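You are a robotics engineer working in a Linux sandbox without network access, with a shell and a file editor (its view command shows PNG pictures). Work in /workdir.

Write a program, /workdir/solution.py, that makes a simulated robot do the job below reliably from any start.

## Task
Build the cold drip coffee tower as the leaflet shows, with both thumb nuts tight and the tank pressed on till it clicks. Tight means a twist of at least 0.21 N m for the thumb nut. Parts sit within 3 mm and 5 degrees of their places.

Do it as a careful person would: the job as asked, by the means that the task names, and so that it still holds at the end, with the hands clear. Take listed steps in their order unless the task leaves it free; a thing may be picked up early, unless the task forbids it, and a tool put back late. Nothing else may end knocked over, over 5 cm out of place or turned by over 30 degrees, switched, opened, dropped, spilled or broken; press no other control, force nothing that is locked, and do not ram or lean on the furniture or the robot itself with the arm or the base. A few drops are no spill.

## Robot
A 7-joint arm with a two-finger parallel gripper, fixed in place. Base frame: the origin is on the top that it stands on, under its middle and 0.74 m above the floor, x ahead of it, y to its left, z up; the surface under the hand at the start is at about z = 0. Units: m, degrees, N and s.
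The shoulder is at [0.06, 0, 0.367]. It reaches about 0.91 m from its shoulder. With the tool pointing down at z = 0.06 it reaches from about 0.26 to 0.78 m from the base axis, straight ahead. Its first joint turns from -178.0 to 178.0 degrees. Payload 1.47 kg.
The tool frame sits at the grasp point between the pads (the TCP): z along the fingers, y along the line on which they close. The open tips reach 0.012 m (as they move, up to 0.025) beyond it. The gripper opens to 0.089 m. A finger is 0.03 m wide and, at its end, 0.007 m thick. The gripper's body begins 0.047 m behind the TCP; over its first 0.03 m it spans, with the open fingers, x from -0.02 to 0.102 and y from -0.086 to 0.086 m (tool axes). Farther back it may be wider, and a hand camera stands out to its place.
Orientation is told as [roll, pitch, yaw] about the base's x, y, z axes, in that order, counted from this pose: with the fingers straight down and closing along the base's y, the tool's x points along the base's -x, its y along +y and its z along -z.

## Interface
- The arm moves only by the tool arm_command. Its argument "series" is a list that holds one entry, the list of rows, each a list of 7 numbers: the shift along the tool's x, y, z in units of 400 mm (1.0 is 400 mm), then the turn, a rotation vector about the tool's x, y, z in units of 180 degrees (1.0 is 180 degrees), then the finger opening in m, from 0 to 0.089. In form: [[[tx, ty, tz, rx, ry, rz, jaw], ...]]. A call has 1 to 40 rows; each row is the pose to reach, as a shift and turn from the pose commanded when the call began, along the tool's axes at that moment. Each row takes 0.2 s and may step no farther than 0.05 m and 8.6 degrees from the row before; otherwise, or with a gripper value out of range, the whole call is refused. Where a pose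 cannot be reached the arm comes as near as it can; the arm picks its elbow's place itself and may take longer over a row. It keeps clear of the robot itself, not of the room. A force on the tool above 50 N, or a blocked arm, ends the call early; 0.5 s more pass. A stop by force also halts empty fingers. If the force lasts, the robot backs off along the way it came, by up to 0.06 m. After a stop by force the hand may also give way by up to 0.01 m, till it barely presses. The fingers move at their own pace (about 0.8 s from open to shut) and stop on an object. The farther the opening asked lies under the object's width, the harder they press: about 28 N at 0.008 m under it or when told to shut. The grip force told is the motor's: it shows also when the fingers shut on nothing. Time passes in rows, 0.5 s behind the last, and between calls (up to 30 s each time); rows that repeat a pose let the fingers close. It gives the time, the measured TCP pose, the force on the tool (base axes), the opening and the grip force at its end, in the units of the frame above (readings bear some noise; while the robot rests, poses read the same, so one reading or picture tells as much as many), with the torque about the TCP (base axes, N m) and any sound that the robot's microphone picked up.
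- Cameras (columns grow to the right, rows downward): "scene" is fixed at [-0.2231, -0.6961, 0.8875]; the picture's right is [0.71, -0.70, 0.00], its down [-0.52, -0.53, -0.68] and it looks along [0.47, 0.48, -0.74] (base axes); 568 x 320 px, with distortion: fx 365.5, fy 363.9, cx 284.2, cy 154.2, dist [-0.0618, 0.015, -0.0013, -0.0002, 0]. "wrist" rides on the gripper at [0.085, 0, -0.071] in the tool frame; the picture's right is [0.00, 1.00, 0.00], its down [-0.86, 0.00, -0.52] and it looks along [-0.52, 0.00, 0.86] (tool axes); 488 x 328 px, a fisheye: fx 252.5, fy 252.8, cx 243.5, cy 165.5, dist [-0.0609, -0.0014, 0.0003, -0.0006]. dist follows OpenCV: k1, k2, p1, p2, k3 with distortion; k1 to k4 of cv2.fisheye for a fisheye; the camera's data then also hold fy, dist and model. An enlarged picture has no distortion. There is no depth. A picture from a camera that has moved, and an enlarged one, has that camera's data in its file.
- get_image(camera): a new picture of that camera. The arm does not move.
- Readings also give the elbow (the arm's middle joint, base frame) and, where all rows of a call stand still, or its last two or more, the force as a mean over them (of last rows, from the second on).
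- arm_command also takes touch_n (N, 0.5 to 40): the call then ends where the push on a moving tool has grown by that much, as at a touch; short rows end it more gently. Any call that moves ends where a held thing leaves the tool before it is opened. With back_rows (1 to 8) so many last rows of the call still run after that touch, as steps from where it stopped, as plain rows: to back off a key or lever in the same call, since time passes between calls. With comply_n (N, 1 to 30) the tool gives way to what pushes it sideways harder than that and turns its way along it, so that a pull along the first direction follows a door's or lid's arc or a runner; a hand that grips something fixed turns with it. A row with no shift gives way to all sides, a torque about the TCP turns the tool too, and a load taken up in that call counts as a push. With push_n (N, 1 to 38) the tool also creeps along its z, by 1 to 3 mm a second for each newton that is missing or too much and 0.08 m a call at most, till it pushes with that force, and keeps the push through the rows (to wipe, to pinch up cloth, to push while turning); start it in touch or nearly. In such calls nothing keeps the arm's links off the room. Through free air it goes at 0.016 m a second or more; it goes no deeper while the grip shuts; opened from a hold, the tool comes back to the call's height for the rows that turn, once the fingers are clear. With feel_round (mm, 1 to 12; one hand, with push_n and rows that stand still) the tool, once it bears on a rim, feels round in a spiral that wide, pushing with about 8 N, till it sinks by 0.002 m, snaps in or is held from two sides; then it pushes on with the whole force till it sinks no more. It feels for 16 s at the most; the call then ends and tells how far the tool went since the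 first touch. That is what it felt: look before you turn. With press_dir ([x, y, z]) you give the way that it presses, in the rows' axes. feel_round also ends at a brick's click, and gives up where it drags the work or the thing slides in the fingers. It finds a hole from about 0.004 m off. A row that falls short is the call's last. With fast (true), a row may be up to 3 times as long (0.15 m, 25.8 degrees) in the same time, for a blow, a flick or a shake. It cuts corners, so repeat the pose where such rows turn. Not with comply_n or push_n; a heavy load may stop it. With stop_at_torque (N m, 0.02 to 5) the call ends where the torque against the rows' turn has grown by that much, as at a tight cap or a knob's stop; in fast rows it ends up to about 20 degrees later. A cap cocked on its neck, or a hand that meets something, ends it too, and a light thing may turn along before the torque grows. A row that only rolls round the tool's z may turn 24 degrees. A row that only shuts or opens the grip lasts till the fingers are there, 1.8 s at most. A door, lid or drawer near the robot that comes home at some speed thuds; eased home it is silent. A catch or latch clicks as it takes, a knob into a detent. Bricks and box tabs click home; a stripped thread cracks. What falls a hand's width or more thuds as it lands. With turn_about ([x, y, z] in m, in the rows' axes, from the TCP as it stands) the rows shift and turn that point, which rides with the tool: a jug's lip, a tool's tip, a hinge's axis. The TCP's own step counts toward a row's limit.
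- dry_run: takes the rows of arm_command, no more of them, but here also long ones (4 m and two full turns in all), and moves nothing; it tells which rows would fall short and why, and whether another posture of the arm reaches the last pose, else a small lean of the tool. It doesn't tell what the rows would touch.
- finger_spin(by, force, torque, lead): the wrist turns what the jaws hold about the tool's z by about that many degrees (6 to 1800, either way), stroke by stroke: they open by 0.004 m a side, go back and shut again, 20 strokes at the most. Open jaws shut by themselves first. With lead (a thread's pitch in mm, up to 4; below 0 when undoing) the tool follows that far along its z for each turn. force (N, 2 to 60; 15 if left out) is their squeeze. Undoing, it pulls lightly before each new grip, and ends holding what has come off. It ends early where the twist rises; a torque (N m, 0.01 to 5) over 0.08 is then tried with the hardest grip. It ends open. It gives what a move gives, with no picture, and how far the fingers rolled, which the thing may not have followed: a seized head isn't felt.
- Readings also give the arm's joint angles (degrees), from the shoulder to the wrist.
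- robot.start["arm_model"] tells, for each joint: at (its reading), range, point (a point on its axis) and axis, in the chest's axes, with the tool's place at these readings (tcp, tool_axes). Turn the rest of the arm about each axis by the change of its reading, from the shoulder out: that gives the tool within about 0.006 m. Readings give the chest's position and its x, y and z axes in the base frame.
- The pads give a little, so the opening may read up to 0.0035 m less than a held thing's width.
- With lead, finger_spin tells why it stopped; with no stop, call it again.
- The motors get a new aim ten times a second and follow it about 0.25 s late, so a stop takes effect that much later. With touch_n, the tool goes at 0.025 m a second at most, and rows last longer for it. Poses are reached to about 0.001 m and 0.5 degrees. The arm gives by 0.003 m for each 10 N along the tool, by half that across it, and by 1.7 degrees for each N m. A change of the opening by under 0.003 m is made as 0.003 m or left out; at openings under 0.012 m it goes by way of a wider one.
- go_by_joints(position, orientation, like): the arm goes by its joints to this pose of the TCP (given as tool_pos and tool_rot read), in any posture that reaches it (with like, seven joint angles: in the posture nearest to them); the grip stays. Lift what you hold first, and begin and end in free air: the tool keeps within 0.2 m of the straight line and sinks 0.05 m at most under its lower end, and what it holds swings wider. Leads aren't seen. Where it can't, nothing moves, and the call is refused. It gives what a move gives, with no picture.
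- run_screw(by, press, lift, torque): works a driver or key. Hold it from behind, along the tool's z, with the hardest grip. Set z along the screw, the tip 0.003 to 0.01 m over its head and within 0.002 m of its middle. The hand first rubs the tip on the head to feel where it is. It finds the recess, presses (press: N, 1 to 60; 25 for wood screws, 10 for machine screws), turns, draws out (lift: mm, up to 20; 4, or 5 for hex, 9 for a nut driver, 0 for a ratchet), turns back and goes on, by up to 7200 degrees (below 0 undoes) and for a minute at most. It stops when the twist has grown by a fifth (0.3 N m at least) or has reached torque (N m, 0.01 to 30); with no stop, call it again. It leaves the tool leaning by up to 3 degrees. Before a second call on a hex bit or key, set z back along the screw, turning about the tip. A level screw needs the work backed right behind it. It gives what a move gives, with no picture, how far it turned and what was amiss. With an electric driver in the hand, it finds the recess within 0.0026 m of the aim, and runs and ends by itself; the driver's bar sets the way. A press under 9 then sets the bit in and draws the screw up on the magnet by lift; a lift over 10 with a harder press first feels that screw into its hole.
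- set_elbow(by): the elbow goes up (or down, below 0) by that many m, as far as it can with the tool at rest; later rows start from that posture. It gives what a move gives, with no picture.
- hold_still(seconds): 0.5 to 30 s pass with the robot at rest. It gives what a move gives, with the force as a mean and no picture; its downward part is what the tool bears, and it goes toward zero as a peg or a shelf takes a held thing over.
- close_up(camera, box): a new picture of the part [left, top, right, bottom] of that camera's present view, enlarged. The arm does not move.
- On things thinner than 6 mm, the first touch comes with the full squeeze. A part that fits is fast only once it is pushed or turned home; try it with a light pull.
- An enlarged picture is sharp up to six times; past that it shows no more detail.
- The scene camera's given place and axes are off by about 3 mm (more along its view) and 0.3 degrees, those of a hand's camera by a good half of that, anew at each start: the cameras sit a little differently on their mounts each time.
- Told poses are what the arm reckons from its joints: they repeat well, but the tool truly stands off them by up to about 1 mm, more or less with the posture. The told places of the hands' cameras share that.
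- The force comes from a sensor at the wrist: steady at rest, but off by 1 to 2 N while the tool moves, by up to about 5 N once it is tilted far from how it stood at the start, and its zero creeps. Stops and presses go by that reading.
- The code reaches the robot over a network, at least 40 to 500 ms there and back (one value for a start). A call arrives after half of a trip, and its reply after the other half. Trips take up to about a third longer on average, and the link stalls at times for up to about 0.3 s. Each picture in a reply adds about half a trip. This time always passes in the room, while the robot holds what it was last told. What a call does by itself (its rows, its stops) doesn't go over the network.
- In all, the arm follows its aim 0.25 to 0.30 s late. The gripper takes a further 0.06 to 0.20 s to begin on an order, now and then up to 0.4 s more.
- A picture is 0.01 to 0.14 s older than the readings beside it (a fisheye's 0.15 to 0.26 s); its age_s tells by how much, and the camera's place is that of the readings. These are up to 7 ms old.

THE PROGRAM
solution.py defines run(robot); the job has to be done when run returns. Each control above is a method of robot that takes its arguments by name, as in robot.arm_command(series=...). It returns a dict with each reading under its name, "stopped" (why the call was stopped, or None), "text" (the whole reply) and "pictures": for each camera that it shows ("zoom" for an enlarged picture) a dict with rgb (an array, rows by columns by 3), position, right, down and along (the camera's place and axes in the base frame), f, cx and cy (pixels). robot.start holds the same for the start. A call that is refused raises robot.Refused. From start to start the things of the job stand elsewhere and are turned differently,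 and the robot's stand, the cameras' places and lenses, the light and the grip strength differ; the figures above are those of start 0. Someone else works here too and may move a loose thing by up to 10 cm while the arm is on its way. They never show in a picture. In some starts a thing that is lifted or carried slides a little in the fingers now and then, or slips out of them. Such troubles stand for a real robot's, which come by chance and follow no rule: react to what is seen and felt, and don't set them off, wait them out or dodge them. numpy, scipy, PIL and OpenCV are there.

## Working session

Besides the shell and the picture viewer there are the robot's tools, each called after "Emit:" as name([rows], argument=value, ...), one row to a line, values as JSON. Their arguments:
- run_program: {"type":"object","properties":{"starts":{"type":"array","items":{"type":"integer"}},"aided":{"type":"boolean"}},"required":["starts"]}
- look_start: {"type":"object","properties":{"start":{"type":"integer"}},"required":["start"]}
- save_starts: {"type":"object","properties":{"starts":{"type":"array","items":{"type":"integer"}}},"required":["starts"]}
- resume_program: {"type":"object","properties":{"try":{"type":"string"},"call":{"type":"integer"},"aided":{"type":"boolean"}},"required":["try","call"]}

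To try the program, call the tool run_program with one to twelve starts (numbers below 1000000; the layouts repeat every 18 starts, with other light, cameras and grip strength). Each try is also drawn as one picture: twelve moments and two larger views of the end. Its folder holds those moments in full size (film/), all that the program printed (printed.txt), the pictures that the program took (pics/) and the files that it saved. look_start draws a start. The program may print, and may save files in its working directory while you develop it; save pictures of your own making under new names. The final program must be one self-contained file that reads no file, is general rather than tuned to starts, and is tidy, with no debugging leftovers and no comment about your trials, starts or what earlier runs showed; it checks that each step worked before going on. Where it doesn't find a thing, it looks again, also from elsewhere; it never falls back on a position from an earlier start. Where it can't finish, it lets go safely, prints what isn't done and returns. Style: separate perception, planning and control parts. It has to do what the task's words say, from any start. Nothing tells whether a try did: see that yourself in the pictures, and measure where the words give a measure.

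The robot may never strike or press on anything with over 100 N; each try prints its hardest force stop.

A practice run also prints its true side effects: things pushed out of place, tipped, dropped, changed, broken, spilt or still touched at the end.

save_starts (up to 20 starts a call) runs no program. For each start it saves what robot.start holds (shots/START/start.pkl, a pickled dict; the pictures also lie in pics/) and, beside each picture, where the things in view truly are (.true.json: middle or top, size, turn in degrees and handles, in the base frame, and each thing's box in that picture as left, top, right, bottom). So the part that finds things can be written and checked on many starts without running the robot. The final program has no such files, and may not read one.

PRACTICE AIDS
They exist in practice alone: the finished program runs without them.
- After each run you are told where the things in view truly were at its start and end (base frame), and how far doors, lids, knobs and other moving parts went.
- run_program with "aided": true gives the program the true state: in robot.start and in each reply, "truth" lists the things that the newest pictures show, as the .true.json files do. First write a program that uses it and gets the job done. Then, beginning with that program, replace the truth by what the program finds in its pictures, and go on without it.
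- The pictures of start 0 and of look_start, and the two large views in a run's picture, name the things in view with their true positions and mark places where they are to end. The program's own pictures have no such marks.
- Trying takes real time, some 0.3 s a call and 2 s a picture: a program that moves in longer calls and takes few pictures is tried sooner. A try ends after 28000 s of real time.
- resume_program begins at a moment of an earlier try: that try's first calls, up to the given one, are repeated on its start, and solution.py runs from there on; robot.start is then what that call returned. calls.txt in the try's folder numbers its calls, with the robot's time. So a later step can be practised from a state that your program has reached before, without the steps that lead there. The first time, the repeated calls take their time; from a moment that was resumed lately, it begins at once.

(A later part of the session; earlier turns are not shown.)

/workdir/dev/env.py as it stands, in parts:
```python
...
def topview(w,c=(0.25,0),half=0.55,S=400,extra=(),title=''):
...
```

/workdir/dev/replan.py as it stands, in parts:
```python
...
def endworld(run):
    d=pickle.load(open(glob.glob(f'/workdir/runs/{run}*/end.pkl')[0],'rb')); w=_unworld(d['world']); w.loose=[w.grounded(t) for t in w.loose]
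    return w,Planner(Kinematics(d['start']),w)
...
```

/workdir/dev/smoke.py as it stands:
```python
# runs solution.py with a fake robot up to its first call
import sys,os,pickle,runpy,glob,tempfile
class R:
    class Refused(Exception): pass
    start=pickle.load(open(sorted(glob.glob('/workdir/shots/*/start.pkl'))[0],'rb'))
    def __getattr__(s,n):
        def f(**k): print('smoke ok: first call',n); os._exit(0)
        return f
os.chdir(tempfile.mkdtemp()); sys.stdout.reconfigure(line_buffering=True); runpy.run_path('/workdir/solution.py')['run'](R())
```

```bash
cd /workdir; cat dev/replan.py; cat dev/env.py; cat dev/build.sh; cat dev/hook.py
```

```text
# replan.py RUN : plan the next move from end.pkl
exec(open('/workdir/dev/why.py').read())
def endworld(run):
    d=pickle.load(open(glob.glob(f'/workdir/runs/{run}*/end.pkl')[0],'rb')); w=_unworld(d['world']); w.loose=[w.grounded(t) for t in w.loose]
    return w,Planner(Kinematics(d['start']),w)
if __name__=='__main__':
  for run in sys.argv[1:]:
    w,p=endworld(run); step=STEPS[len(w.built)]
    print(run,[_s(t) for t in w.loose_of(step.kind)])
    m=why(lambda:p.move(w.loose_of(step.kind),step.seat(w.mate(step))))
    print(m if isinstance(m,Exception) else (_s(m.thing),_hs(m),m.pick.room,m.spot if m.spot is None else _s(Thing(m.thing.kind,m.spot))))
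import sys,glob,pickle,os; sys.path.insert(0,'/workdir/dev')
from mont import mont
from cam0 import start,loadpic
for _f in sorted(glob.glob('/workdir/src/*.py')): exec(compile(open(_f).read(),_f,'exec'))
np.set_printoptions(precision=4,suppress=True,linewidth=170)
def plane(v,o,eu,ev,ur,vr,S,grid=None,lab=2):
    U,V=np.meshgrid(np.arange(ur[0],ur[1],1/S),np.arange(vr[0],vr[1],1/S))
    im=v.sample(v.rgb[...,::-1].copy(),v.project(np.array(o)+U[...,None]*np.array(eu)+V[...,None]*np.array(ev)))
    im=(255*(im/255.)**0.75).astype('u1')
    if grid:
        for t in np.arange(np.ceil(ur[0]/grid)*grid,ur[1]-1/S,grid):
            x=int(round((t-ur[0])*S)); im[::5,x]=(0,0,255) if abs(t)>1e-6 else (0,255,0)
            if round(t/grid)%lab==0: cv2.putText(im,'%d'%round(t*1000),(x-8,im.shape[0]-4),0,0.35,(0,255,255),1)
        for t in np.arange(np.ceil(vr[0]/grid)*grid,vr[1]-1/S,grid):
            y=int(round((t-vr[0])*S)); im[y,::5]=(0,0,255) if abs(t)>1e-6 else (0,255,0)
            if round(t/grid)%lab==0: cv2.putText(im,'%d'%round(-t*1000),(0,y+3),0,0.35,(0,255,255),1)
    return im
exec(open('/workdir/dev/truthworld.py').read())
def overlay(v,things,scale=1,screens=()):
    im=(255*(v.rgb[...,::-1]/255.)**0.65).astype('u1').copy()
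    if scale!=1: im=cv2.resize(im,None,fx=scale,fy=scale,interpolation=cv2.INTER_CUBIC)
    for th,col in things:
        e=visible_edges(th,v,screens)
        for u in (v.project(e.points)+0.5)*scale-0.5: cv2.circle(im,tuple(np.int32(np.round(u*16))),12,col,-1,cv2.LINE_AA,4)
    return im
KINDS={k.name:k for k in NAMES.values()}
exec(open('/workdir/dev/hook.py').read().split('def _wrap')[0]); exec('def _hs'+open('/workdir/dev/hook.py').read().split('def _hs')[1].split('\n')[0])
def unview(d):
    v=View.__new__(View); v.free=None; v.__dict__.update(d); v.rgb=cv2.imdecode(d['jpg'],1); v.load=[Solid(*s) for s in d['load']]; return v
def TH(t): return Thing(_KINDS[t[0]],t[1])
def dump(run,tag): return pickle.load(open(glob.glob(f'/workdir/runs/{run}*/{tag}*.pkl')[0],'rb'))
def topview(w,c=(0.25,0),half=0.55,S=400,extra=(),title=''):
    im=np.full((S,S,3),255,'u1'); k=S/2/half
    px=lambda p:np.int32(np.c_[S/2-(p[:,1]-c[1])*k,S/2-(p[:,0]-c[0])*k])
    for ss,col in [([w.table],(250,225,200)),(STAND[:1]+STAND[2:]+POLE[:1],(90,90,90)),(w.fixtures,(200,200,200)),(w.board_solids(),(130,190,230)),(w.base.solids[:1],(60,90,140)),(w.base.solids[1:],(0,0,0))]+[(t.solids,(0,160,0) if t.kind.clear else (0,0,200)) for t in w.loose]:
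        for s in ss: cv2.fillConvexPoly(im,cv2.convexHull(px(s.skin(0.01 if max(s.half)<0.1 else 0.1))),col)
    for t in w.loose: cv2.putText(im,t.kind.name.split()[-1][:3] if 'sleeve' not in t.kind.name else t.kind.name[:2],tuple(px(t.middle[None])[0]+(4,-4)),0,0.35,(0,0,0),1)
    for P,col in extra:
        for u in px(P): cv2.circle(im,tuple(u),0,col,-1)
    cv2.putText(im,title,(3,14),0,0.5,(0,0,255),1); return im
#!/bin/bash
# build.sh final | build.sh [LAST [RESUME_STATE]]
cd /workdir
if [ "$1" = final ]; then cat src/*.py > solution.py
else (cat src/*.py dev/logrobot.py dev/hook.py; echo "LAST=${1:-99}; RESUME='${2}'; DROPS=${DROPS:-0}") > solution.py; fi
python3 -c "import ast;ast.parse(open('solution.py').read())"; python3 -m pyflakes solution.py 2>/dev/null | head
python3 dev/smoke.py


# ---------------- dev hook (never part of the final program) ----------------
import time as _tm, pickle as _pk, traceback as _tb, os as _os, copy as _cp
np.set_printoptions(precision=4,suppress=True,linewidth=200)
_KINDS={k.name:k for k in PARTS+[BASE,ROD,RODS,PEG_BOARD,RACK,SOMETHING,LEAFLET,LEAFLET_FOOT]}
_R=None; _B=None; _N=[0]
def _t(th): return None if th is None else (th.kind.name,th.at.copy())
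def _s(th): return 'None' if th is None else '%s %s t%.1f y%.1f'%(th.kind.name,np.round(th.middle*1000,1).tolist(),th.tilt,bearing(th.at[:3,0] if th.tilt<45 or th.tilt>135 else th.at[:3,2]))
def _v(v):
    d={k:x for k,x in v.__dict__.items() if k not in('levels','materials','hand','rgb','load')}; d['free']=None
    d['load']=[(s.at,s.half,s.material) for s in v.load]; d['jpg']=cv2.imencode('.png',v.rgb)[1]; return d
def _sol(ss): return [(s.at,tuple(s.half),s.material) for s in ss]
def _dump(tag,obj):
    _N[0]+=1; _pk.dump(obj,open('d%03d_%s.pkl'%(_N[0],tag),'wb')); return 'd%03d'%_N[0]
def _world(w): return dict(table=_sol([w.table]),unknown=w.unknown,fixtures=_sol(w.fixtures),boards=[_t(t) for t in w.boards],base=_t(w.base),loose=[_t(t) for t in w.loose],built=[_t(t) for t in w.built])
def _unworld(d,w=None):
    T=lambda t:None if t is None else Thing(_KINDS[t[0]],t[1])
    w=w or World(None); w.table=Solid(*d['table'][0]); w.unknown=d['unknown']; w.fixtures=[Solid(*s) for s in d['fixtures']]
    w.boards=[T(t) for t in d['boards']]; w.base=T(d['base']); w.loose=[T(t) for t in d['loose']]; w.built=[T(t) for t in d['built']]; return w
def _wrap(cls,name,before=None,after=None):
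    fn=getattr(cls,name)
    def g(self,*a,**k):
        if before: before(self,*a,**k)
        t0=_tm.process_time()
        try: r=fn(self,*a,**k)
        except Trouble as e: _R.note('!!',name,type(e).__name__,e); raise
        if after: after(self,r,_tm.process_time()-t0,*a,**k)
        return r
    setattr(cls,name,g)
def _hs(m): return str(m.thing.kind.fitting.index(m.hold)) if m.hold in m.thing.kind.fitting else 'F%.0f/%.0f'%(m.hold.width*1e3,angle_between(m.pick.poses[-1][:3,2],-Z))
def _truth(th):
    c=[t for t in _R.__dict__.get('truth',[]) if np.linalg.norm(np.array(t['centre'])-th.middle)<0.02]
    return ' TRUE %s'%[(t['name'],t['centre'],t['tilt']) for t in c] if c else ''
def _install():
    global local_fit
    lf=local_fit
    def local_fit(thing,views,slack,screens=(),frame=None):
        vs=[v for v in views if v is not None]; r,w=lf(thing,views,slack,screens,frame)
        f=r or thing; ev=evidence(f,vs,screens)
        import sys; who=sys._getframe(1).f_code.co_name
        if who=='identify': return r,w
        if who=='<genexpr>': who='tipped'
        tag=_dump(who.strip('_'),dict(thing=_t(thing),fit=_t(f),views=[_v(v) for v in vs],slack=slack,frame=frame,screens=_sol(screens),tool=_B.arm.at))
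        _R.note(tag,who,'w%.2f'%w if r else 'REJECT','ev%.2f len%.2f'%ev,'d',np.round((f.middle-thing.middle)*1000,1).tolist(),'%.1fdeg'%gap(f.at,thing.at)[1],_s(f),_truth(f))
        return r,w
    def state(b,step):
        _pk.dump(dict(world=_world(b.world),error=b.camera.error,tint=b.camera.tint,start=_START,jaw=b.arm.jaw,call=_R.n),open('state%02d.pkl'%len(b.world.built),'wb'))
        _R.note('=== STEP',len(b.world.built),step.kind.name,'call',_R.n)
    _wrap(Builder,'do',state)
    _wrap(Finder,'guess',None,lambda f,r,t,kinds,toppled=False:_R.note('guess %.1fs'%t,len(kinds),toppled,'; '.join(_s(x) for x in r),
        _dump('guess',dict(views=[_v(v) for v in f.views],world=_world(_B.world),found=[_t(x) for x in r],kinds=[k.name for k in kinds])) if len(r)<len(kinds) or kinds[0] is not BASE and kinds[0] in PARTS else ''))
    fi=Finder.__init__
    def init(f,world,views,around,radius,ruled_out=()): fi(f,world,views,around,radius,ruled_out); f.args=(_world(world),around,radius)
    Finder.__init__=init
    _wrap(Finder,'identify',None,lambda f,r,t,kinds,g:_R.note(_dump('identify',dict(views=[_v(v) for v in f.views],guess=_t(g),args=f.args,found=[_t(x) for x in r])),'identify %.1fs'%t,np.round(f.args[1]*1000).tolist(),'; '.join(_s(x)+' ev%.2f'%evidence(x,f.views)[0] for x in r)))
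    _wrap(Planner,'move',None,lambda p,m,t,*a:_R.note('move %.1fs'%t,_s(m.thing),'hold',_hs(m),'room %.1f'%(m.pick.room*1000),'spot',None if m.spot is None else _s(Thing(m.thing.kind,m.spot))))
    _wrap(Scout,'_calibrate',None,lambda s,r,t:_R.note('calib',s.camera.error[:3,3]*1000,Rotation.from_matrix(s.camera.error[:3,:3]).as_rotvec(degrees=True),_s(s.world.base)))
    _wrap(Hand,'check',None,lambda h,r,t:_R.note('in hand',np.round(inverse(h.hold.tool)[:3,3]*1000,1).tolist(),np.round(inverse(h.hold.tool)[:3,2],3).tolist()))
    _wrap(Fitter,'_insert',None,lambda b,r,t,step,tool:_R.note('insert',r,np.round((b.arm.at[:3,3]-tool[:3,3])*1000,1).tolist()))
    _wrap(Fitter,'_feel_past',None,lambda b,r,t,narrow,pr,f,m:_R.note('past',r,'%.1f'%((b.arm.at[2,3]-narrow)*1000),b.arm.force-f,b.arm.moment-m))
    if _os.path.exists('/workdir/dev/EXP.py'): exec(open('/workdir/dev/EXP.py').read(),globals())
    _wrap(Builder,'_recover',lambda b,step,tr:_R.note('RECOVER',type(tr).__name__,tr))
    _wrap(Arm,'travel')
    _wrap(Hand,'drag',lambda h,m:_R.note('DRAG',m.drag))
    if DROPS:
        import zlib; rng=np.random.default_rng(zlib.crc32(repr(_START['joint angles']).encode()+_START['pictures']['wrist']['rgb'].tobytes()))
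        plan={int(k):int(rng.integers(1,7)) for k in rng.choice([0,1,3,4,5,6,7,8,9,10,11,12,13,15],DROPS,replace=False)}; _R.note('DROPS',plan)
        def drop(arm,*a,**k):
            n=len(_B.world.built)
            if n in plan and _B.hand.holds() and _B.hand.kind is STEPS[n].kind and arm.at[2,3]>0.1:
                plan[n]-=1
                if plan[n]<=0:
                    del plan[n]; _R.note('FORCED DROP',_s(_B.hand.part)); j=arm.jaw; arm.set_jaw(j+0.03); arm.rest(); arm.set_jaw(j); raise Trouble('forced drop')
        _wrap(Arm,'_by_joints',None,drop); _wrap(Arm,'go',None,drop)
_run=run
def run(robot):
    global _R,_B,_START
    _R=_Log(robot); _START=robot.start; _install()
    init=Builder.__init__
    def binit(b,r):
        global _B,_START
        _B=b
        if not RESUME: return init(b,r)
        d=_pk.load(open(RESUME,'rb')); now=r.start; _START=r.start=d['start']; init(b,r); b.arm._read(now if 'tool_pos' in now else robot.hold_still(seconds=0.5))
        _unworld(d['world'],b.world); b.camera.error,b.camera.tint,b.arm.jaw=d['error'],d['tint'],d['jaw']; b.scout.explore=lambda:None
        do=b.do; b.do=lambda step:do(step) if len(b.world.built)<=STEPS.index(step)<=LAST else None
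    Builder.__init__=binit
    if not RESUME:
        do=Builder.do; Builder.do=lambda b,step:do(b,step) if STEPS.index(step)<=LAST else None
    try: _run(_R)
    except Exception: _R.note(_tb.format_exc()); print(_tb.format_exc()[-600:])
    _R.note('END'); _pk.dump(dict(world=_world(_B.world),start=_START,error=_B.camera.error,tint=_B.camera.tint,jaw=_B.arm.jaw),open('end.pkl','wb'))
```

```bash
cd /workdir; export OMP_NUM_THREADS=1 OPENBLAS_NUM_THREADS=1; cat dev/why.py; cat src/10_robot.py | sed -n 1,75p; time python3 dev/replan.py 032_start163
```

```text
exec(open('/workdir/dev/plan_test.py').read().split("if __name__")[0])
import collections
WHY=collections.Counter()
def _prof(frame,event,arg):
    if event=='return' and frame.f_code.co_name in('way','follow','passable','posture'):
        bad=arg is None or arg is False or isinstance(arg,np.bool_) and not arg
        WHY[(frame.f_code.co_name,frame.f_lineno,'bad' if bad else 'ok')]+=1
def why(fn):
    WHY.clear(); sys.setprofile(_prof)
    try: r=fn()
    except Trouble as e: r=e
    sys.setprofile(None); L=open('/workdir/src/50_plan.py').read().split('\n')
    for k,n in sorted(WHY.items()): print('  ',k,n,L[k[1]-2].strip()[:90] if k[2]=='bad' else '')
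    return r
def upto(i,n):
    s,w=world_of(i)
    for step in STEPS[:n]:
        c=[t for t in w.loose if t.kind is step.kind]
        if c: w.loose.remove(c[0])
        w.built.append(Thing(step.kind,step.seat(w.mate(step))))
    return w,Planner(Kinematics(s),w)

# ======================================================================================
# Models: the robot
# ======================================================================================

OPEN = 0.089
SHOULDER = np.array([0.06, 0.0, 0.367])
CAMERA = pose((0.085, 0.0, -0.071), np.column_stack([Y, (-0.8566, 0, -0.5159), (-0.5159, 0, 0.8566)]))
CAMERA_TILT = 31.06
STAND = [box((-0.135, 0.135), (-0.135, 0.215), (0.068, 0.1)), cylinder(0.125, (0.0, 0.07)),
         cylinder(0.064, (0.1, 0.3), 0.06)]
POLE = [cylinder(0.032, (0.1, 1.0), -0.095, 0.175), box((-0.15, 0.02), (0.1, 0.25), (0.78, 1.0))]


def finger_reach(opening):
    """How far the finger tips stand beyond the TCP; they advance as the hand shuts."""
    return np.sqrt(0.0547 ** 2 - (0.035 - (OPEN - opening) / 2) ** 2) - 0.030


def finger_solids(opening):
    tip, face = finger_reach(opening), opening / 2
    knuckle = np.interp(opening, (0, 0.021, 0.056, OPEN), (0.054, 0.062, 0.075, 0.087))
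    rise = np.interp(opening, (0, 0.021, 0.056, OPEN), (-0.040, -0.045, -0.055, -0.069))
    solids = []
    for side in (-1, 1):
        joint = (0, side * (face + 0.011), tip - 0.046)
        elbow = (0, side * (knuckle - 0.006), rise)
        solids += [box((-0.0155, 0.0155), (side * face, side * (face + 0.007)), (tip - 0.040, tip)),
                   box((-0.009, 0.009), (side * face, side * (face + 0.0135)), (tip - 0.040, tip - 0.009)),
                   bar(joint, (0, side * 0.02, -0.064), 0.013, 0.006),
                   bar(joint, elbow, 0.007, 0.008), bar(elbow, (0, side * 0.04, -0.085), 0.007, 0.007)]
    return solids


def palm_solids():
    return [box((-0.023, 0.031), (-0.051, 0.051), (-0.075, -0.047)),
            box((-0.031, 0.035), (-0.051, 0.051), (-0.112, -0.075)),
            box((-0.037, 0.037), (-0.048, 0.048), (-0.152, -0.112)),
            box((-0.057, -0.03), (-0.016, 0.016), (-0.121, -0.082)),
            Solid(pose((0.095, 0, -0.084), turn(Y, -CAMERA_TILT)), (0.0125, 0.013, 0.0125)),
            Solid(pose((0.06, 0, -0.106), turn(Y, -CAMERA_TILT)), (0.031, 0.005, 0.005)),
            box((-0.011, 0.011), (-0.053, -0.03), (-0.176, -0.154)), cylinder(0.041, (-0.24, -0.15))]


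@lru_cache(maxsize=None)
def finger_points(opening):
    return np.vstack([s.skin(0.005) for s in finger_solids(opening)])


@lru_cache(maxsize=None)
def palm_points():
    return np.vstack([s.skin(0.008) for s in palm_solids()])


def hand_points(opening):
    """Points on the hand's surface, in the tool's frame."""
    return np.vstack([finger_points(round(opening, 3)), palm_points()])


class Kinematics:
    """The arm's joints and links, from the model that the robot tells."""

    # Balls round the links: the joint that carries them, their place in the straight arm, their radius.
    BALLS = [(1, (0.06, 0.105, 0.367), 0.07), (1, (0.06, 0.1, 0.45), 0.065), (1, (0.06, 0.04, 0.51), 0.06),
             (1, (0.06, 0.0, 0.56), 0.056), (2, (0.085, 0.0, 0.62), 0.056), (2, (0.112, -0.015, 0.66), 0.06),
             (3, (0.112, -0.095, 0.66), 0.062), (3, (0.075, -0.09, 0.71), 0.055), (3, (0.04, -0.055, 0.755), 0.054),
             (3, (0.035, 0.0, 0.78), 0.056), (3, (0.035, 0.0, 0.825), 0.052), (4, (0.035, -0.005, 0.87), 0.052),
             (4, (0.035, -0.04, 0.91), 0.046), (4, (0.035, -0.07, 0.955), 0.042), (4, (0.035, -0.07, 1.0), 0.046),
             (5, (0.035, -0.015, 1.003), 0.048), (5, (0.035, 0.025, 1.003), 0.048), (5, (0.0, 0.0, 1.025), 0.048),
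             (5, (-0.041, 0.0, 1.005), 0.046)]

    def __init__(self, start):
        model = start["arm_model"]
        chest = pose(start["chest position"], np.array(start["chest axes"]).T)
        self.range = np.array(model["range"], float) + (4, -4)
032_start163 ['small-hole shelf [234.2, -12.1, 25.0] t0.0 y72.1']
   ('follow', 109, 'ok') 3 
   ('follow', 110, 'bad') 24 return start
   ('way', 202, 'bad') 24 joints = self.follow(poses, others)
   ('way', 202, 'ok') 3 
the hand cannot get at the small-hole shelf
real	0m3.981s
user	0m3.887s
sys	0m0.058s
```

```bash
cd /workdir; ls runs/032_start163 | grep -v '^d[0-9]' | head -40; grep -n "STEP\|DRAG\|RECOVER" runs/032_start163/log.txt | head -50
```

```text
calls.txt
end.pkl
film
film.png
log.txt
pics
printed.txt
solution.py
state00.pkl
state01.pkl
state02.pkl
state03.pkl
state04.pkl
state05.pkl
state06.pkl
state07.pkl
state08.pkl
113:# === STEP 0 long sleeve call 91
194:# RECOVER Trouble the long sleeve does not go onto its seat
271:# === STEP 1 long sleeve call 194
333:# === STEP 2 carafe call 235
395:# === STEP 3 wide-hole shelf call 275
542:# === STEP 4 grounds cup call 379
602:# === STEP 5 stem filter call 418
661:# === STEP 6 short sleeve call 456
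725:# === STEP 7 short sleeve call 498
787:# === STEP 8 small-hole shelf call 537
809:# RECOVER Trouble the arm was stopped: stopped in row 3: the held thing left the tool; the commanded pose is now the measured one
830:# DRAG [ 0.0626 -0.0312  0.    ]
866:# RECOVER Astray the hand cannot get at the small-hole shelf
882:# RECOVER Astray the hand cannot get at the small-hole shelf
898:# RECOVER Astray the hand cannot get at the small-hole shelf
914:# RECOVER Astray the hand cannot get at the small-hole shelf
930:# RECOVER Astray the hand cannot get at the small-hole shelf
946:# RECOVER Astray the hand cannot get at the small-hole shelf
962:# RECOVER Astray the hand cannot get at the small-hole shelf
978:# RECOVER Astray the hand cannot get at the small-hole shelf
994:# RECOVER Astray the hand cannot get at the small-hole shelf
1010:# RECOVER Astray the hand cannot get at the small-hole shelf
1026:# RECOVER Astray the hand cannot get at the small-hole shelf
1042:# RECOVER Astray the hand cannot get at the small-hole shelf
1058:# RECOVER Astray the hand cannot get at the small-hole shelf
1074:# RECOVER Astray the hand cannot get at the small-hole shelf
1090:# RECOVER Astray the hand cannot get at the small-hole shelf
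1106:# RECOVER Astray the hand cannot get at the small-hole shelf
1122:# RECOVER Astray the hand cannot get at the small-hole shelf
1138:# RECOVER Astray the hand cannot get at the small-hole shelf
1154:# RECOVER Astray the hand cannot get at the small-hole shelf
1170:# RECOVER Astray the hand cannot get at the small-hole shelf
1186:# RECOVER Astray the hand cannot get at the small-hole shelf
```

```bash
cd /workdir; export OMP_NUM_THREADS=1 OPENBLAS_NUM_THREADS=1; sed -n 75,140p src/10_robot.py; sed -n 787,866p runs/032_start163/log.txt | cut -c1-220; cat > /tmp/a.py <<'E'
exec(open('/workdir/dev/replan.py').read().split("if __name__=='__main__':\n  for")[0])
ims=[]
for run in ('032_start163','032_start174'):
    w,p=endworld(run); ims.append(topview(w,S=500,title=run))
cv2.imwrite('/workdir/dev/v.png',np.hstack(ims))
E
python3 /tmp/a.py
```

```text
        self.range = np.array(model["range"], float) + (4, -4)
        self.range[3:] = (38, self.range[3, 1] + 2.5), (-115, 115), (-35, self.range[5, 1]), (-160, 160)
        self.axes = unit(np.array(model["axis"]) @ chest[:3, :3].T)
        self.points = apply(chest, model["point"])
        self.tool = chest @ pose(model["tcp"], Rotation.from_matrix(np.array(model["tool_axes"]).T).as_matrix())
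        _, self.axes, self.points, self.tool = self._chain(-np.array(model["at"]))

    def _chain(self, joints):
        spins = Rotation.from_rotvec(self.axes * np.radians(joints)[:, None]).as_matrix()
        links = np.tile(np.eye(4), (7, 1, 1))
        links[:, :3, :3] = spins
        links[:, :3, 3] = self.points - np.einsum("nij,nj->ni", spins, self.points)
        for k in range(1, 7):
            links[k] = links[k - 1] @ links[k]
        axes = np.einsum("nij,nj->ni", links[:, :3, :3], self.axes)
        points = np.einsum("nij,nj->ni", links[:, :3, :3], self.points) + links[:, :3, 3]
        return links, axes, points, links[6] @ self.tool

    def forward(self, joints):
        return self._chain(np.asarray(joints, float))[3]

    def balls(self, joints):
        links = self._chain(np.asarray(joints, float))[0]
        return (np.array([apply(links[k], place) for k, place, _ in self.BALLS]),
                np.array([radius for *_, radius in self.BALLS]))

    def _rates(self, joints):
        _, axes, points, tool = self._chain(joints)
        return tool, np.vstack([np.cross(axes, tool[:3, 3] - points).T, 0.3 * axes.T])

    def solve(self, target, guess, free=np.ones(7)):
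        """Joint angles near guess that reach target with the free joints; None if it is out of reach."""
        joints = np.array(guess, float)
        for _ in range(25):
            tool, J = self._rates(joints)
            spin = Rotation.from_matrix(target[:3, :3] @ tool[:3, :3].T).as_rotvec()
            error = np.r_[target[:3, 3] - tool[:3, 3], 0.3 * spin]
            if np.linalg.norm(error) < 1e-4:
                return joints
            J = J * free
            step = np.degrees(J.T @ np.linalg.solve(J @ J.T + 2e-5 * np.eye(6), error))
            joints += step * min(1, 25 / np.abs(step).max())
        return None

    def allows(self, joints):
        return joints is not None and ((joints >= self.range[:, 0]) & (joints <= self.range[:, 1])).all()

    def postures(self, target):
        """Elbow-up joint angles for a pose: first with the arm in one plane, then with the elbow swung aside."""
        wrist = target[:3, 3] - 0.25 * target[:3, 2] - SHOULDER
        azimuth, span = bearing(wrist), np.linalg.norm(wrist)
        bend = np.interp(span, (0.2, 0.45, 0.6, 0.72), (175, 135, 100, 50))
        lean = np.interp(span, (0.2, 0.45, 0.72), (-35, 0, 55))
        spin = wrap(180 + azimuth - bearing(target[:3, 1]) + 90)
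        joints = self.solve(target, (azimuth, lean, 0, bend, 0, 180 - bend - lean, spin), np.arange(7) != 2)
        queue = [] if joints is None else [(joints, np.eye(7)[2] * (1, -1)[side], 0) for side in (0, 1)]
        for count, (joints, swing, steps) in enumerate(queue):
            if count and self.allows(wrap(joints)):
                yield wrap(joints)
            idle = np.linalg.svd(self._rates(joints)[1])[2][-1]
            idle *= np.sign(idle @ swing)
            further = self.solve(target, joints + 22 * idle) if steps < 7 else None
            if further is not None:
                queue.append((further, idle, steps + 1))
# === STEP 8 small-hole shelf call 537
# move 0.1s small-hole shelf [269.5, -1.4, 25.0] t0.0 y82.4 hold 0 room 60.0 spot None
538 [1208] arm_command {'series': '1 rows->[0.0, 0.0, 0.0, -0.0, 0.0, -0.0, 76.0]'} 741.9 [0.2631, -0.1848, 0.3496] [0.1, 0.1, 107.8] [-0.3, 0.0, 0.3] [0.0, -0.04, -0.01] 0.076 0.1 [-16.3, -43.9, -20.4, 147.5, -14.6, 75.
539 [1210] go_by_joints {'position': [0.304, -0.222, 0.42], 'orientation': [0.056, 0.087, 107.763], 'like': [-13.104, -32.07, -22.007, 128.619, -11.703, 81.678, 41.952]} 743.8 [0.3044, -0.2225, 0.4204] [0.1, 0.1, 107.8] 
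540 [1212] go_by_joints {'position': [0.3, -0.002, 0.162], 'orientation': [0.0, -0.0, -97.641], 'like': [48.78, -46.754, -62.452, 170.086, -55.148, 51.911, -44.743]} 746.3 [0.2989, -0.0009, 0.1616] [-0.1, 0.0, -97.5] [0.
541 [1213] hold_still {'seconds': 0.5} 747.4 [0.3002, -0.0017, 0.1626] [-0.1, 0.0, -97.7] [-0.2, 0.0, -0.1] [0.0, -0.03, -0.02] 0.076 0.1 [47.3, -44.7, -60.6, 170.2, -53.0, 50.1, -46.2] mean force: [-0.33, -0.04, 0.02]
542 [1214] close_up {'camera': 'wrist', 'box': [162.85, 21.776, 257.111, 221.414]} 
# d191 _sight w1.26 ev0.81 len0.90 d [1.2, 0.8, -0.0] 0.1deg small-hole shelf [270.7, -0.6, 25.0] t0.0 y-97.5  TRUE [('small hole shelf', [0.27, 0.0, 0.025], 0)]
543 [1217] arm_command {'series': '3 rows->[-2.8, -28.7, 80.0, 0.0, 0.0, -0.1, 76.0]', 'touch_n': 5} 751.9 [0.2714, -0.0011, 0.0822] [-0.1, -0.1, -97.7] [-0.4, -0.1, 0.1] [0.01, -0.05, -0.01] 0.076 0.1 [67.3, -13.6, -89.
544 [1219] arm_command {'series': '1 rows->[-0.0, -0.0, 22.0, 0.0, 0.0, -0.0, 76.0]', 'touch_n': 5} 753.7 [0.2714, -0.001, 0.06] [0.0, -0.2, -97.6] [-0.1, 0.3, 0.0] [-0.04, 0.0, -0.01] 0.076 0.1 [106.4, -15.0, -130.0, 16
545 [1220] hold_still {'seconds': 0.5} 754.8 [0.2712, -0.001, 0.0601] [0.0, -0.2, -97.6] [-0.1, 0.2, 0.1] [-0.03, -0.02, -0.01] 0.076 0.1 [106.3, -15.0, -129.9, 169.1, -85.1, 11.7, -22.0] mean force: [-0.13, 0.19, 0.0]
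546 [1221] close_up {'camera': 'wrist', 'box': [157.247, 0.774, 329.795, 318.674]} 
# d192 _sight w1.32 ev0.89 len0.84 d [0.9, 0.7, -0.3] 0.3deg small-hole shelf [270.4, -0.8, 24.7] t0.0 y-97.3  TRUE [('small hole shelf', [0.27, 0.0, 0.025], 0)]
547 [1223] arm_command {'series': '7 rows->[-0.2, -0.3, 18.0, -0.0, 0.0, -0.2, 76.0]', 'touch_n': 5} 757.4 [0.2711, -0.0011, 0.0421] [0.0, -0.2, -97.6] [-0.4, 0.2, -0.1] [-0.04, -0.05, -0.02] 0.076 0.1 [108.7, -24.0, -13
548 [1225] arm_command {'series': '1 rows->[0.0, -0.0, 0.0, -0.0, 0.0, 0.0, 46.0]'} 758.6 [0.2709, -0.0003, 0.0422] [0.0, -0.2, -97.1] [-0.1, 0.2, 0.2] [-0.04, -0.03, -0.01] 0.058 27.9 [108.8, -24.0, -134.0, 165.5, -98.8
549 [1226] hold_still {'seconds': 0.5} 759.8 [0.2709, -0.0004, 0.0422] [0.0, -0.2, -97.1] [-0.3, 0.2, 0.4] [0.0, -0.05, -0.01] 0.058 28.0 [108.8, -24.0, -134.0, 165.5, -98.8, 17.4, -11.5] mean force: [-0.21, 0.28, 0.47]
550 [1227] close_up {'camera': 'wrist', 'box': [144.431, 0.0, 342.915, 328.0]} 
# d193 _gripped w1.29 ev0.91 len0.75 d [-0.3, 0.3, 0.0] 0.2deg small-hole shelf [270.7, -0.6, 25.0] t0.0 y-97.5  TRUE [('small hole shelf', [0.271, -0.001, 0.025], 0)]
# d194 _fit_slid w1.28 ev0.90 len0.75 d [-0.0, 0.0, -0.1] 0.6deg small-hole shelf [270.7, -0.5, 24.9] t0.6 y-97.5  TRUE [('small hole shelf', [0.271, -0.001, 0.025], 0)]
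551 [1229] arm_command {'series': '1 rows->[0.0, 0.0, -18.0, -0.0, 0.0, 0.0, 46.0]'} 761.0 [0.2707, -0.0003, 0.0603] [0.0, -0.2, -97.1] [-0.4, 0.1, -0.3] [-0.03, -0.05, -0.02] 0.058 27.2 [105.5, -15.1, -129.1, 169.2, -85
552 [1231] arm_command {'series': '1 rows->[0.0, 0.0, -22.0, -0.0, 0.0, 0.0, 46.0]'} 762.2 [0.2701, -0.0006, 0.0825] [0.1, 0.0, -97.5] [-0.3, 0.1, -0.4] [-0.03, -0.03, -0.01] 0.058 27.8 [66.8, -16.5, -90.1, 173.8, -70.4,
553 [1232] arm_command {'series': '3 rows->[3.8, 29.8, -80.0, -0.0, 0.0, 0.0, 46.0]'} 763.5 [0.3009, -0.0007, 0.1629] [0.2, 0.0, -97.6] [-0.3, 0.0, 0.0] [-0.01, -0.05, -0.02] 0.046 0.0 [47.1, -44.5, -60.2, 170.3, -52.9, 
# RECOVER Trouble the arm was stopped: stopped in row 3: the held thing left the tool; the commanded pose is now the measured one
554 [1233] hold_still {'seconds': 0.5} 764.6 [0.301, -0.0007, 0.1628] [0.1, 0.0, -97.6] [-0.3, 0.1, 0.0] [-0.01, -0.03, -0.01] 0.046 0.1 [47.3, -44.5, -60.3, 170.2, -52.8, 49.8, -46.2] mean force: [-0.36, 0.04, -0.06]
555 [1234] arm_command {'series': '1 rows->[0.0, 0.0, 0.0, -0.0, 0.0, 0.0, 68.0]'} 765.8 [0.3009, -0.0007, 0.1627] [0.1, 0.0, -97.6] [-0.3, 0.0, -0.1] [-0.01, -0.03, -0.01] 0.068 0.0 [47.3, -44.4, -60.3, 170.2, -52.8, 49
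556 [1235] arm_command {'series': '1 rows->[0.0, 0.1, -36.9, -0.0, 0.0, 0.0, 68.0]'} 766.7 [0.3006, -0.0009, 0.2001] [0.3, 0.0, -97.6] [-0.6, -0.2, 0.2] [0.02, -0.1, 0.0] 0.068 0.1 [44.6, -52.6, -52.1, 168.5, -46.5, 59.9
557 [1236] arm_command {'series': '1 rows->[0.0, 0.0, 0.0, -0.0, 0.0, 0.0, 89.0]'} 768.0 [0.3008, -0.0005, 0.2] [0.1, 0.0, -97.6] [-0.5, 0.1, 0.0] [-0.01, -0.07, -0.02] 0.0888 0.0 [44.8, -52.3, -52.2, 168.4, -46.4, 59.8,
558 [1240] go_by_joints {'position': [0.305, -0.222, 0.42], 'orientation': [0.048, 0.079, 107.896], 'like': [-13.6, -31.8, -21.6, 128.5, -11.4, 81.6, 41.6]} 771.3 [0.3055, -0.2224, 0.4202] [-0.1, 0.1, 107.7] [-0.3, 0.1, 
559 [1241] go_by_joints {'position': [0.3, -0.169, 0.349], 'orientation': [0.001, 0.001, 89.763], 'like': [-20.384, -37.336, -12.078, 145.273, -7.69, 71.603, 62.652]} 772.8 [0.3, -0.1689, 0.3486] [0.2, 0.1, 89.6] [-0.2, 
560 [1242] hold_still {'seconds': 0.5} 773.9 [0.3001, -0.1692, 0.349] [0.2, 0.0, 89.7] [-0.4, 0.2, 0.2] [-0.04, -0.06, -0.02] 0.0888 0.1 [-20.8, -37.1, -11.7, 145.1, -7.5, 71.6, 62.5] mean force: [-0.33, 0.19, 0.09]
561 [1243] get_image {'camera': 'wrist'} 
562 [1245] go_by_joints {'position': [0.469, -0.002, 0.349], 'orientation': [-0.0, 0.0, 179.764], 'like': [-0.227, -12.44, 0.0, 126.447, -0.001, 65.994, 0.021]} 776.4 [0.4688, -0.0013, 0.3488] [0.2, 0.1, 179.6] [-0.6, -0
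563 [1246] hold_still {'seconds': 0.5} 777.5 [0.4686, -0.0015, 0.3489] [0.1, 0.1, 179.5] [-0.4, -0.1, 0.3] [0.01, -0.06, -0.01] 0.0888 0.1 [0.4, -12.5, -0.5, 126.6, -0.3, 65.8, 0.5] mean force: [-0.47, -0.1, 0.33]
564 [1247] get_image {'camera': 'wrist'} 
565 [1249] go_by_joints {'position': [0.301, 0.167, 0.349], 'orientation': [0.0, 0.0, -90.236], 'like': [34.682, -36.385, 0.0, 145.371, -0.002, 71.016, -55.068]} 779.8 [0.3011, 0.1671, 0.3488] [0.2, 0.2, -90.0] [-0.2, 0.
566 [1249] hold_still {'seconds': 0.5} 780.9 [0.3019, 0.1668, 0.3488] [0.1, 0.3, -90.2] [-0.3, 0.2, 0.3] [-0.03, -0.04, -0.01] 0.0888 0.2 [34.4, -36.6, 0.1, 145.6, 0.2, 70.7, -55.4] mean force: [-0.32, 0.08, 0.24]
567 [1250] get_image {'camera': 'wrist'} 
# guess 0.2s 1 False small-hole shelf [178.9, 16.6, 25.0] t0.0 y74.2 d195
568 [1253] go_by_joints {'position': [0.39, 0.046, 0.308], 'orientation': [-0.0, -12.0, -172.04], 'like': [7.971, -15.335, 0.0, 134.278, 0.006, 73.058, 0.021]} 783.5 [0.3906, 0.0462, 0.3084] [0.0, -12.0, -172.2] [-0.4, -
569 [1253] hold_still {'seconds': 0.5} 784.6 [0.3905, 0.0463, 0.3083] [0.0, -12.0, -172.1] [-0.4, 0.1, 0.1] [-0.02, -0.05, -0.01] 0.0888 0.1 [10.3, -15.3, -2.2, 134.2, -0.5, 73.1, 0.5] mean force: [-0.37, 0.0, 0.09]
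570 [1254] close_up {'camera': 'wrist', 'box': [181.42, 123.767, 302.434, 203.767]} 
# d196 identify 1.1s [179.0, 17.0, 25.0] small-hole shelf [179.1, 15.3, 25.4] t0.0 y74.3 ev0.00
# move 0.7s small-hole shelf [179.1, 15.3, 25.0] t0.0 y74.3 hold F0/20 room 60.0 spot None
# DRAG [ 0.0626 -0.0312  0.    ]
571 [1259] arm_command {'series': '1 rows->[0.0, 0.0, 0.0, 0.0, -0.0, -0.0, 18.0]'} 788.1 [0.3905, 0.0463, 0.3083] [0.0, -12.0, -172.1] [-0.3, 0.1, 0.1] [-0.01, -0.04, 0.0] 0.0176 0.0 [10.3, -15.3, -2.2, 134.2, -0.5, 73.
572 [1262] go_by_joints {'position': [0.28, -0.054, 0.276], 'orientation': [4.893, -11.716, 160.123], 'like': [25.109, -43.035, -32.362, 154.735, -21.973, 78.064, 29.422]} 790.1 [0.2805, -0.0545, 0.2761] [4.6, -11.7, 160
573 [1263] go_by_joints {'position': [0.186, 0.012, 0.176], 'orientation': [0.006, -19.994, 153.484], 'like': [39.919, -70.771, -62.524, 175.271, -43.447, 83.027, 58.343]} 791.6 [0.1856, 0.0125, 0.1761] [0.0, -19.9, 153.
574 [1264] hold_still {'seconds': 0.5} 792.7 [0.1859, 0.0117, 0.1762] [0.0, -19.9, 153.5] [-0.3, 0.2, 0.3] [-0.04, -0.04, 0.0] 0.0176 0.1 [41.0, -72.6, -63.9, 175.0, -45.0, 84.5, 59.6] mean force: [-0.21, 0.18, 0.27]
575 [1265] close_up {'camera': 'wrist', 'box': [138.565, 28.648, 356.004, 120.956]} 
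# d197 _sight w1.25 ev0.90 len0.91 d [0.3, 1.1, -0.7] 0.2deg small-hole shelf [179.4, 16.4, 24.3] t0.0 y74.4  TRUE [('small hole shelf', [0.18, 0.017, 0.025], 180)]
576 [1267] arm_command {'series': '3 rows->[27.1, -1.2, 75.2, -0.1, -0.0, -0.2, 18.0]', 'touch_n': 5} 796.9 [0.1857, 0.0124, 0.0961] [0.0, -19.9, 153.5] [-0.2, 0.2, 0.1] [-0.04, -0.04, 0.0] 0.0176 0.0 [51.0, -55.6, -90.9
577 [1268] arm_command {'series': '1 rows->[-0.0, 0.0, 22.0, -0.0, 0.0, 0.0, 18.0]', 'touch_n': 5} 798.4 [0.1792, 0.0166, 0.0754] [0.0, -19.9, 153.5] [-0.3, 0.2, 0.2] [-0.03, -0.06, 0.01] 0.0176 0.1 [56.9, -52.2, -100.4,
578 [1269] hold_still {'seconds': 0.5} 799.5 [0.1794, 0.0165, 0.0755] [0.0, -19.9, 153.5] [-0.5, 0.2, 0.1] [-0.03, -0.07, -0.01] 0.0176 0.1 [56.8, -52.2, -100.3, 175.9, -74.0, 58.0, 64.6] mean force: [-0.35, 0.23, 0.18]
579 [1270] close_up {'camera': 'wrist', 'box': [84.499, 85.01, 420.701, 224.71]} 
# d198 _sight w1.20 ev0.87 len0.90 d [0.5, 1.2, -0.6] 0.1deg small-hole shelf [179.6, 16.5, 24.4] t0.0 y74.4  TRUE [('small hole shelf', [0.18, 0.017, 0.025], 180)]
580 [1271] arm_command {'series': '1 rows->[0.0, -0.0, 0.0, -0.0, 0.0, 0.0, 0.0]'} 801.3 [0.1794, 0.0165, 0.0754] [0.0, -19.9, 153.5] [-0.4, 0.2, 0.2] [-0.03, -0.06, 0.0] 0.0 22.7 [56.8, -52.2, -100.4, 175.9, -74.0, 58.0
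581 [1273] arm_command {'series': '12 rows->[0.1, -0.2, 18.0, 0.0, -0.0, 0.1, 0.0]', 'touch_n': 3} 804.5 [0.1739, 0.0193, 0.0593] [0.0, -19.9, 153.6] [-0.8, 0.2, 0.0] [-0.05, -0.11, -0.01] 0.0 22.8 [62.2, -51.8, -108.8, 
582 [1274] arm_command {'series': '5 rows->[2.4, -0.0, 6.6, 0.0, 0.0, -0.0, 0.0]', 'touch_n': 3} 806.2 [0.1738, 0.0196, 0.0541] [0.0, -19.9, 153.5] [-0.2, 0.0, 0.7] [-0.04, -0.08, -0.01] 0.0 22.7 [64.2, -51.9, -111.3, 17
583 [1275] arm_command {'series': '1 rows->[0.7, -0.0, 1.9, 0.0, 0.0, -0.0, 0.0]'} 807.1 [0.1735, 0.0199, 0.0539] [0.0, -19.9, 153.6] [-1.0, -1.5, 9.0] [-0.03, 0.0, -0.02] 0.0 21.9 [64.4, -51.9, -111.4, 174.5, -82.7, 54.
584 [1281] arm_command {'series': '18 rows->[65.8, 0.1, -23.9, 0.0, 0.0, -0.0, 0.0]', 'touch_n': 15} 811.3 [0.2369, -0.0119, 0.0523] [0.0, -19.9, 153.5] [-0.5, 0.2, 0.4] [-0.05, -0.09, -0.02] 0.0 22.4 [72.8, -55.6, -110.
585 [1282] arm_command {'series': '4 rows->[-42.5, 0.0, -116.7, 0.0, 0.0, -0.0, 0.0]'} 812.8 [0.2366, -0.0116, 0.1765] [-0.1, -19.6, 153.5] [-0.5, 0.2, 0.3] [-0.05, -0.1, -0.01] 0.0 22.4 [51.0, -63.2, -70.5, 165.3, -46.7
586 [1284] arm_command {'series': '1 rows->[0.0, 0.0, 0.0, 0.0, 0.0, -0.0, 89.0]'} 814.5 [0.2364, -0.0117, 0.1762] [0.0, -19.8, 153.5] [-0.5, 0.2, 0.3] [-0.04, -0.09, 0.0] 0.0888 0.1 [51.2, -63.1, -70.7, 165.2, -46.7, 78
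587 [1287] go_by_joints {'position': [0.345, -0.088, 0.311], 'orientation': [2.775, -3.342, 156.365], 'like': [25.8, -37.8, -35.6, 145.9, -23.5, 72.25, 29.05]} 817.8 [0.345, -0.0877, 0.3102] [2.7, -3.2, 156.3] [-0.3, 0.1
588 [1289] go_by_joints {'position': [0.469, -0.002, 0.349], 'orientation': [0.164, 0.103, 179.547], 'like': [0.4, -12.5, -0.5, 126.6, -0.3, 65.8, 0.5]} 819.2 [0.4686, -0.0016, 0.3486] [0.1, 0.0, 179.6] [-0.3, 0.4, 0.2] 
589 [1290] go_by_joints {'position': [0.351, -0.143, 0.349], 'orientation': [-0.0, 0.0, 130.372], 'like': [-26.107, -29.64, 0.0, 140.862, -0.002, 68.779, 23.535]} 821.4 [0.3515, -0.1426, 0.3486] [0.0, -0.2, 130.7] [-0.5,
590 [1291] hold_still {'seconds': 0.5} 822.5 [0.3515, -0.1426, 0.3486] [0.0, -0.1, 130.7] [-0.4, 0.1, 0.3] [-0.02, -0.05, -0.01] 0.0888 0.1 [-25.4, -29.4, -0.6, 140.7, -0.2, 68.8, 23.5] mean force: [-0.51, 0.14, 0.31]
591 [1292] get_image {'camera': 'wrist'} 
592 [1293] go_by_joints {'position': [0.41, -0.028, 0.349], 'orientation': [0.0, 0.0, 175.372], 'like': [-4.615, -24.003, 0.0, 136.613, -0.001, 67.391, 0.026]} 824.2 [0.4106, -0.0276, 0.3487] [0.1, 0.2, 175.4] [-0.5, 0.0
593 [1294] hold_still {'seconds': 0.5} 825.3 [0.4105, -0.0275, 0.3485] [0.0, 0.2, 175.2] [-0.4, 0.2, 0.3] [-0.04, -0.07, -0.01] 0.0888 0.0 [-4.8, -24.0, 0.3, 136.8, 0.1, 67.0, 0.2] mean force: [-0.43, 0.23, 0.2]
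594 [1295] get_image {'camera': 'wrist'} 
595 [1296] go_by_joints {'position': [0.37, 0.094, 0.349], 'orientation': [0.0, 0.0, -139.628], 'like': [16.877, -29.618, 0.0, 140.846, -0.002, 68.773, -23.481]} 826.9 [0.3703, 0.0949, 0.3484] [-0.1, -0.1, -139.5] [-0.1,
596 [1297] hold_still {'seconds': 0.5} 828.0 [0.3708, 0.0943, 0.349] [0.0, 0.2, -139.6] [-0.3, 0.0, 0.1] [0.0, -0.04, -0.01] 0.0888 0.1 [16.7, -29.6, 0.1, 140.9, 0.2, 68.6, -23.7] mean force: [-0.27, 0.05, 0.08]
597 [1298] get_image {'camera': 'wrist'} 
# guess 0.4s 1 False small-hole shelf [235.4, -12.9, 24.9] t0.0 y71.8 d199
598 [1300] go_by_joints {'position': [0.351, -0.021, 0.289], 'orientation': [-0.0, 0.001, 175.781], 'like': [-4.2, -33.969, 0.0, 153.857, -0.002, 60.113, 0.034]} 830.1 [0.3509, -0.0215, 0.2886] [-0.1, -0.2, 175.7] [-0.3,
599 [1301] hold_still {'seconds': 0.5} 831.2 [0.3512, -0.0213, 0.2889] [0.0, -0.1, 175.9] [-0.3, 0.3, -0.1] [-0.04, -0.04, -0.01] 0.0888 0.1 [-3.9, -33.7, -0.3, 153.7, -0.2, 60.1, 0.1] mean force: [-0.32, 0.3, 0.01]
600 [1302] close_up {'camera': 'wrist', 'box': [169.166, 124.241, 315.067, 204.241]} 
# d200 identify 1.1s [235.0, -13.0, 25.0] small-hole shelf [234.4, -12.5, 25.0] t0.0 y72.1 ev0.00
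# !! move Trouble the hand cannot get at the small-hole shelf
# RECOVER Astray the hand cannot get at the small-hole shelf
```

View /workdir/dev/v.png

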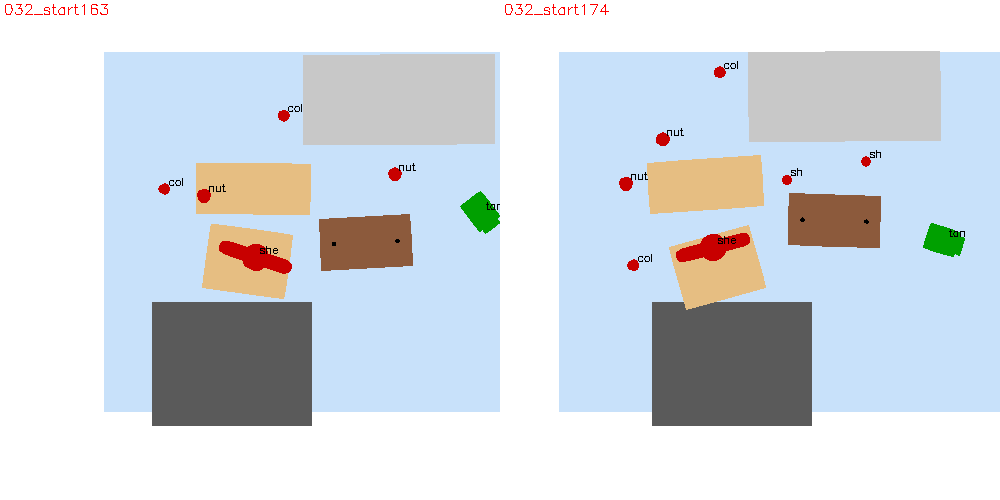

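```bash
cd /workdir; for d in runs/021* runs/026* runs/027* runs/032*; do grep -n -B1 "RECOVER.*\(left the tool\|slipped\|has slid\)" $d/log.txt | grep -v '^--' | awk -v d=$d '{print d": "$0}' | sed -e "s/{'series.*}/arm/" -e "s/{'position.*}/joints/" | cut -c1-170; done
```

```text
runs/021_start101: 608-# !! travel Trouble the arm was stopped: the held thing left the tool; the commanded pose is now the measured one
runs/021_start101: 609:# RECOVER Trouble the arm was stopped: the held thing left the tool; the commanded pose is now the measured one
runs/021_start101: 1469-1123 [3182] arm_command arm 2018.7 [0.0975, -0.4044, 0.1651] [0.0, 0.1, 89.9] [0.3, -1.0, -1.3] [0.13, 0.04, -0.01] 0.0243 0.0 [-79.4, 4.7, -5.3, 
runs/021_start101: 1470:# RECOVER Trouble the arm was stopped: stopped in row 2: the held thing left the tool; the commanded pose is now the measured one
runs/021_start102: 569-# in hand [-3.0, 0.1, 94.8] [-0.03, 0.001, -1.0]
runs/021_start102: 570:# RECOVER Trouble the stem filter has slid in the fingers
runs/021_start104: 268-# in hand [-0.4, -0.5, 60.5] [0.012, 0.001, -1.0]
runs/021_start104: 269:# RECOVER Trouble the carafe has slid in the fingers
runs/021_start104: 915-# !! _recover Trouble the arm was stopped: the held thing left the tool; the commanded pose is now the measured one
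runs/021_start104: 916:# RECOVER Trouble the arm was stopped: the held thing left the tool; the commanded pose is now the measured one
runs/021_start96: 248-# in hand [57.5, -0.1, 73.9] [-0.638, 0.001, -0.77]
runs/021_start96: 249:# RECOVER Trouble the long sleeve has slid in the fingers
runs/026_start132: 653-# in hand [-1.1, -0.2, 83.5] [0.006, 0.003, -1.0]
runs/026_start132: 654:# RECOVER Trouble the short sleeve has slid in the fingers
runs/026_start136: 584-# in hand [0.8, 0.0, 84.5] [-0.029, 0.001, -1.0]
runs/026_start136: 585:# RECOVER Trouble the short sleeve has slid in the fingers
runs/026_start136: 588-# !! _recover Trouble the arm was stopped: the held thing left the tool; the commanded pose is now the measured one
runs/026_start136: 589:# RECOVER Trouble the arm was stopped: the held thing left the tool; the commanded pose is now the measured one
runs/026_start137: 665-# in hand [-1.3, -0.5, 22.2] [0.125, -0.002, -0.992]
runs/026_start137: 666:# RECOVER Trouble the small-hole shelf has slid in the fingers
runs/026_start140: 596-433 [1650] arm_command arm 862.3 [0.6853, -0.0975, 0.1965] [0.1, -0.1, 165.0] [0.2, -0.6, -0.5] [0.09, 0.02, 0.0] 0.0096 0.0 [-8.6, 39.3, -0.3, 82.
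runs/026_start140: 597:# RECOVER Trouble the arm was stopped: stopped in row 2: the held thing left the tool; the commanded pose is now the measured one
runs/026_start142: 936-671 [2084] arm_command arm 991.8 [0.5189, 0.4826, 0.0468] [0.0, 0.0, -134.8] [-0.9, 0.2, 0.1] [-0.02, -0.14, -0.01] 0.0177 0.0 [45.7, 61.1, 1.2, 70
runs/026_start142: 937:# RECOVER Trouble the arm was stopped: stopped in row 1: the held thing left the tool; the commanded pose is now the measured one
runs/027_start147: 1442-# in hand [0.4, -0.4, 45.7] [0.005, -0.0, -1.0]
runs/027_start147: 1443:# RECOVER Trouble the lid has slid in the fingers
runs/027_start151: 648-# in hand [-7.1, 0.6, 97.4] [0.032, 0.002, -0.999]
runs/027_start151: 649:# RECOVER Trouble the short sleeve has slid in the fingers
runs/027_start153: 535-# in hand [-1.1, -0.1, 70.8] [0.013, -0.001, -1.0]
runs/027_start153: 536:# RECOVER Trouble the grounds cup has slid in the fingers
runs/027_start153: 871-# !! _recover Trouble the arm was stopped: the held thing left the tool; the commanded pose is now the measured one
runs/027_start153: 872:# RECOVER Trouble the arm was stopped: the held thing left the tool; the commanded pose is now the measured one
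runs/032_start162: 1143-800 [2613] arm_command arm 1376.4 [0.3778, -0.0249, 0.083] [7.5, 18.2, 82.0] [-0.6, -0.8, -0.3] [0.1, -0.12, -0.01] 0.0185 0.1 [-14.0, 13.9, 15.3,
runs/032_start162: 1144:# RECOVER Trouble the arm was stopped: stopped in row 1: the held thing left the tool; the commanded pose is now the measured one
runs/032_start163: 808-553 [1232] arm_command arm 763.5 [0.3009, -0.0007, 0.1629] [0.2, 0.0, -97.6] [-0.3, 0.0, 0.0] [-0.01, -0.05, -0.02] 0.046 0.0 [47.1, -44.5, -60.2, 
runs/032_start163: 809:# RECOVER Trouble the arm was stopped: stopped in row 3: the held thing left the tool; the commanded pose is now the measured one
runs/032_start165: 285-# in hand [0.1, -0.6, 58.5] [-0.004, 0.004, -1.0]
runs/032_start165: 286:# RECOVER Trouble the carafe has slid in the fingers
runs/032_start165: 808-547 [1299] arm_command arm 777.2 [0.2511, 0.1831, 0.1056] [-0.1, 0.0, -92.5] [0.3, 0.9, 1.1] [-0.12, 0.04, -0.03] 0.0459 0.1 [41.5, -5.1, 2.6, 170.
runs/032_start165: 809:# RECOVER Trouble the arm was stopped: stopped in row 1: the held thing left the tool; the commanded pose is now the measured one
runs/032_start174: 540-384 [1001] arm_command arm 641.7 [0.1991, -0.3338, 0.1128] [0.1, -0.1, 105.0] [-0.1, -0.7, -0.4] [0.11, -0.02, -0.01] 0.002 0.0 [-64.1, 7.4, -3.1, 
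runs/032_start174: 541:# RECOVER Trouble the arm was stopped: stopped in row 1: the held thing left the tool; the commanded pose is now the measured one
runs/032_start176: 435-# in hand [0.0, -0.4, 70.7] [-0.002, 0.0, -1.0]
runs/032_start176: 436:# RECOVER Trouble the grounds cup has slid in the fingers
runs/032_start176: 494-# in hand [-3.3, -0.5, 72.0] [0.037, 0.001, -0.999]
runs/032_start176: 495:# RECOVER Trouble the grounds cup has slid in the fingers
runs/032_start176: 889-# !! travel Trouble the arm was stopped: the held thing left the tool; the commanded pose is now the measured one
runs/032_start176: 890:# RECOVER Trouble the arm was stopped: the held thing left the tool; the commanded pose is now the measured one
```

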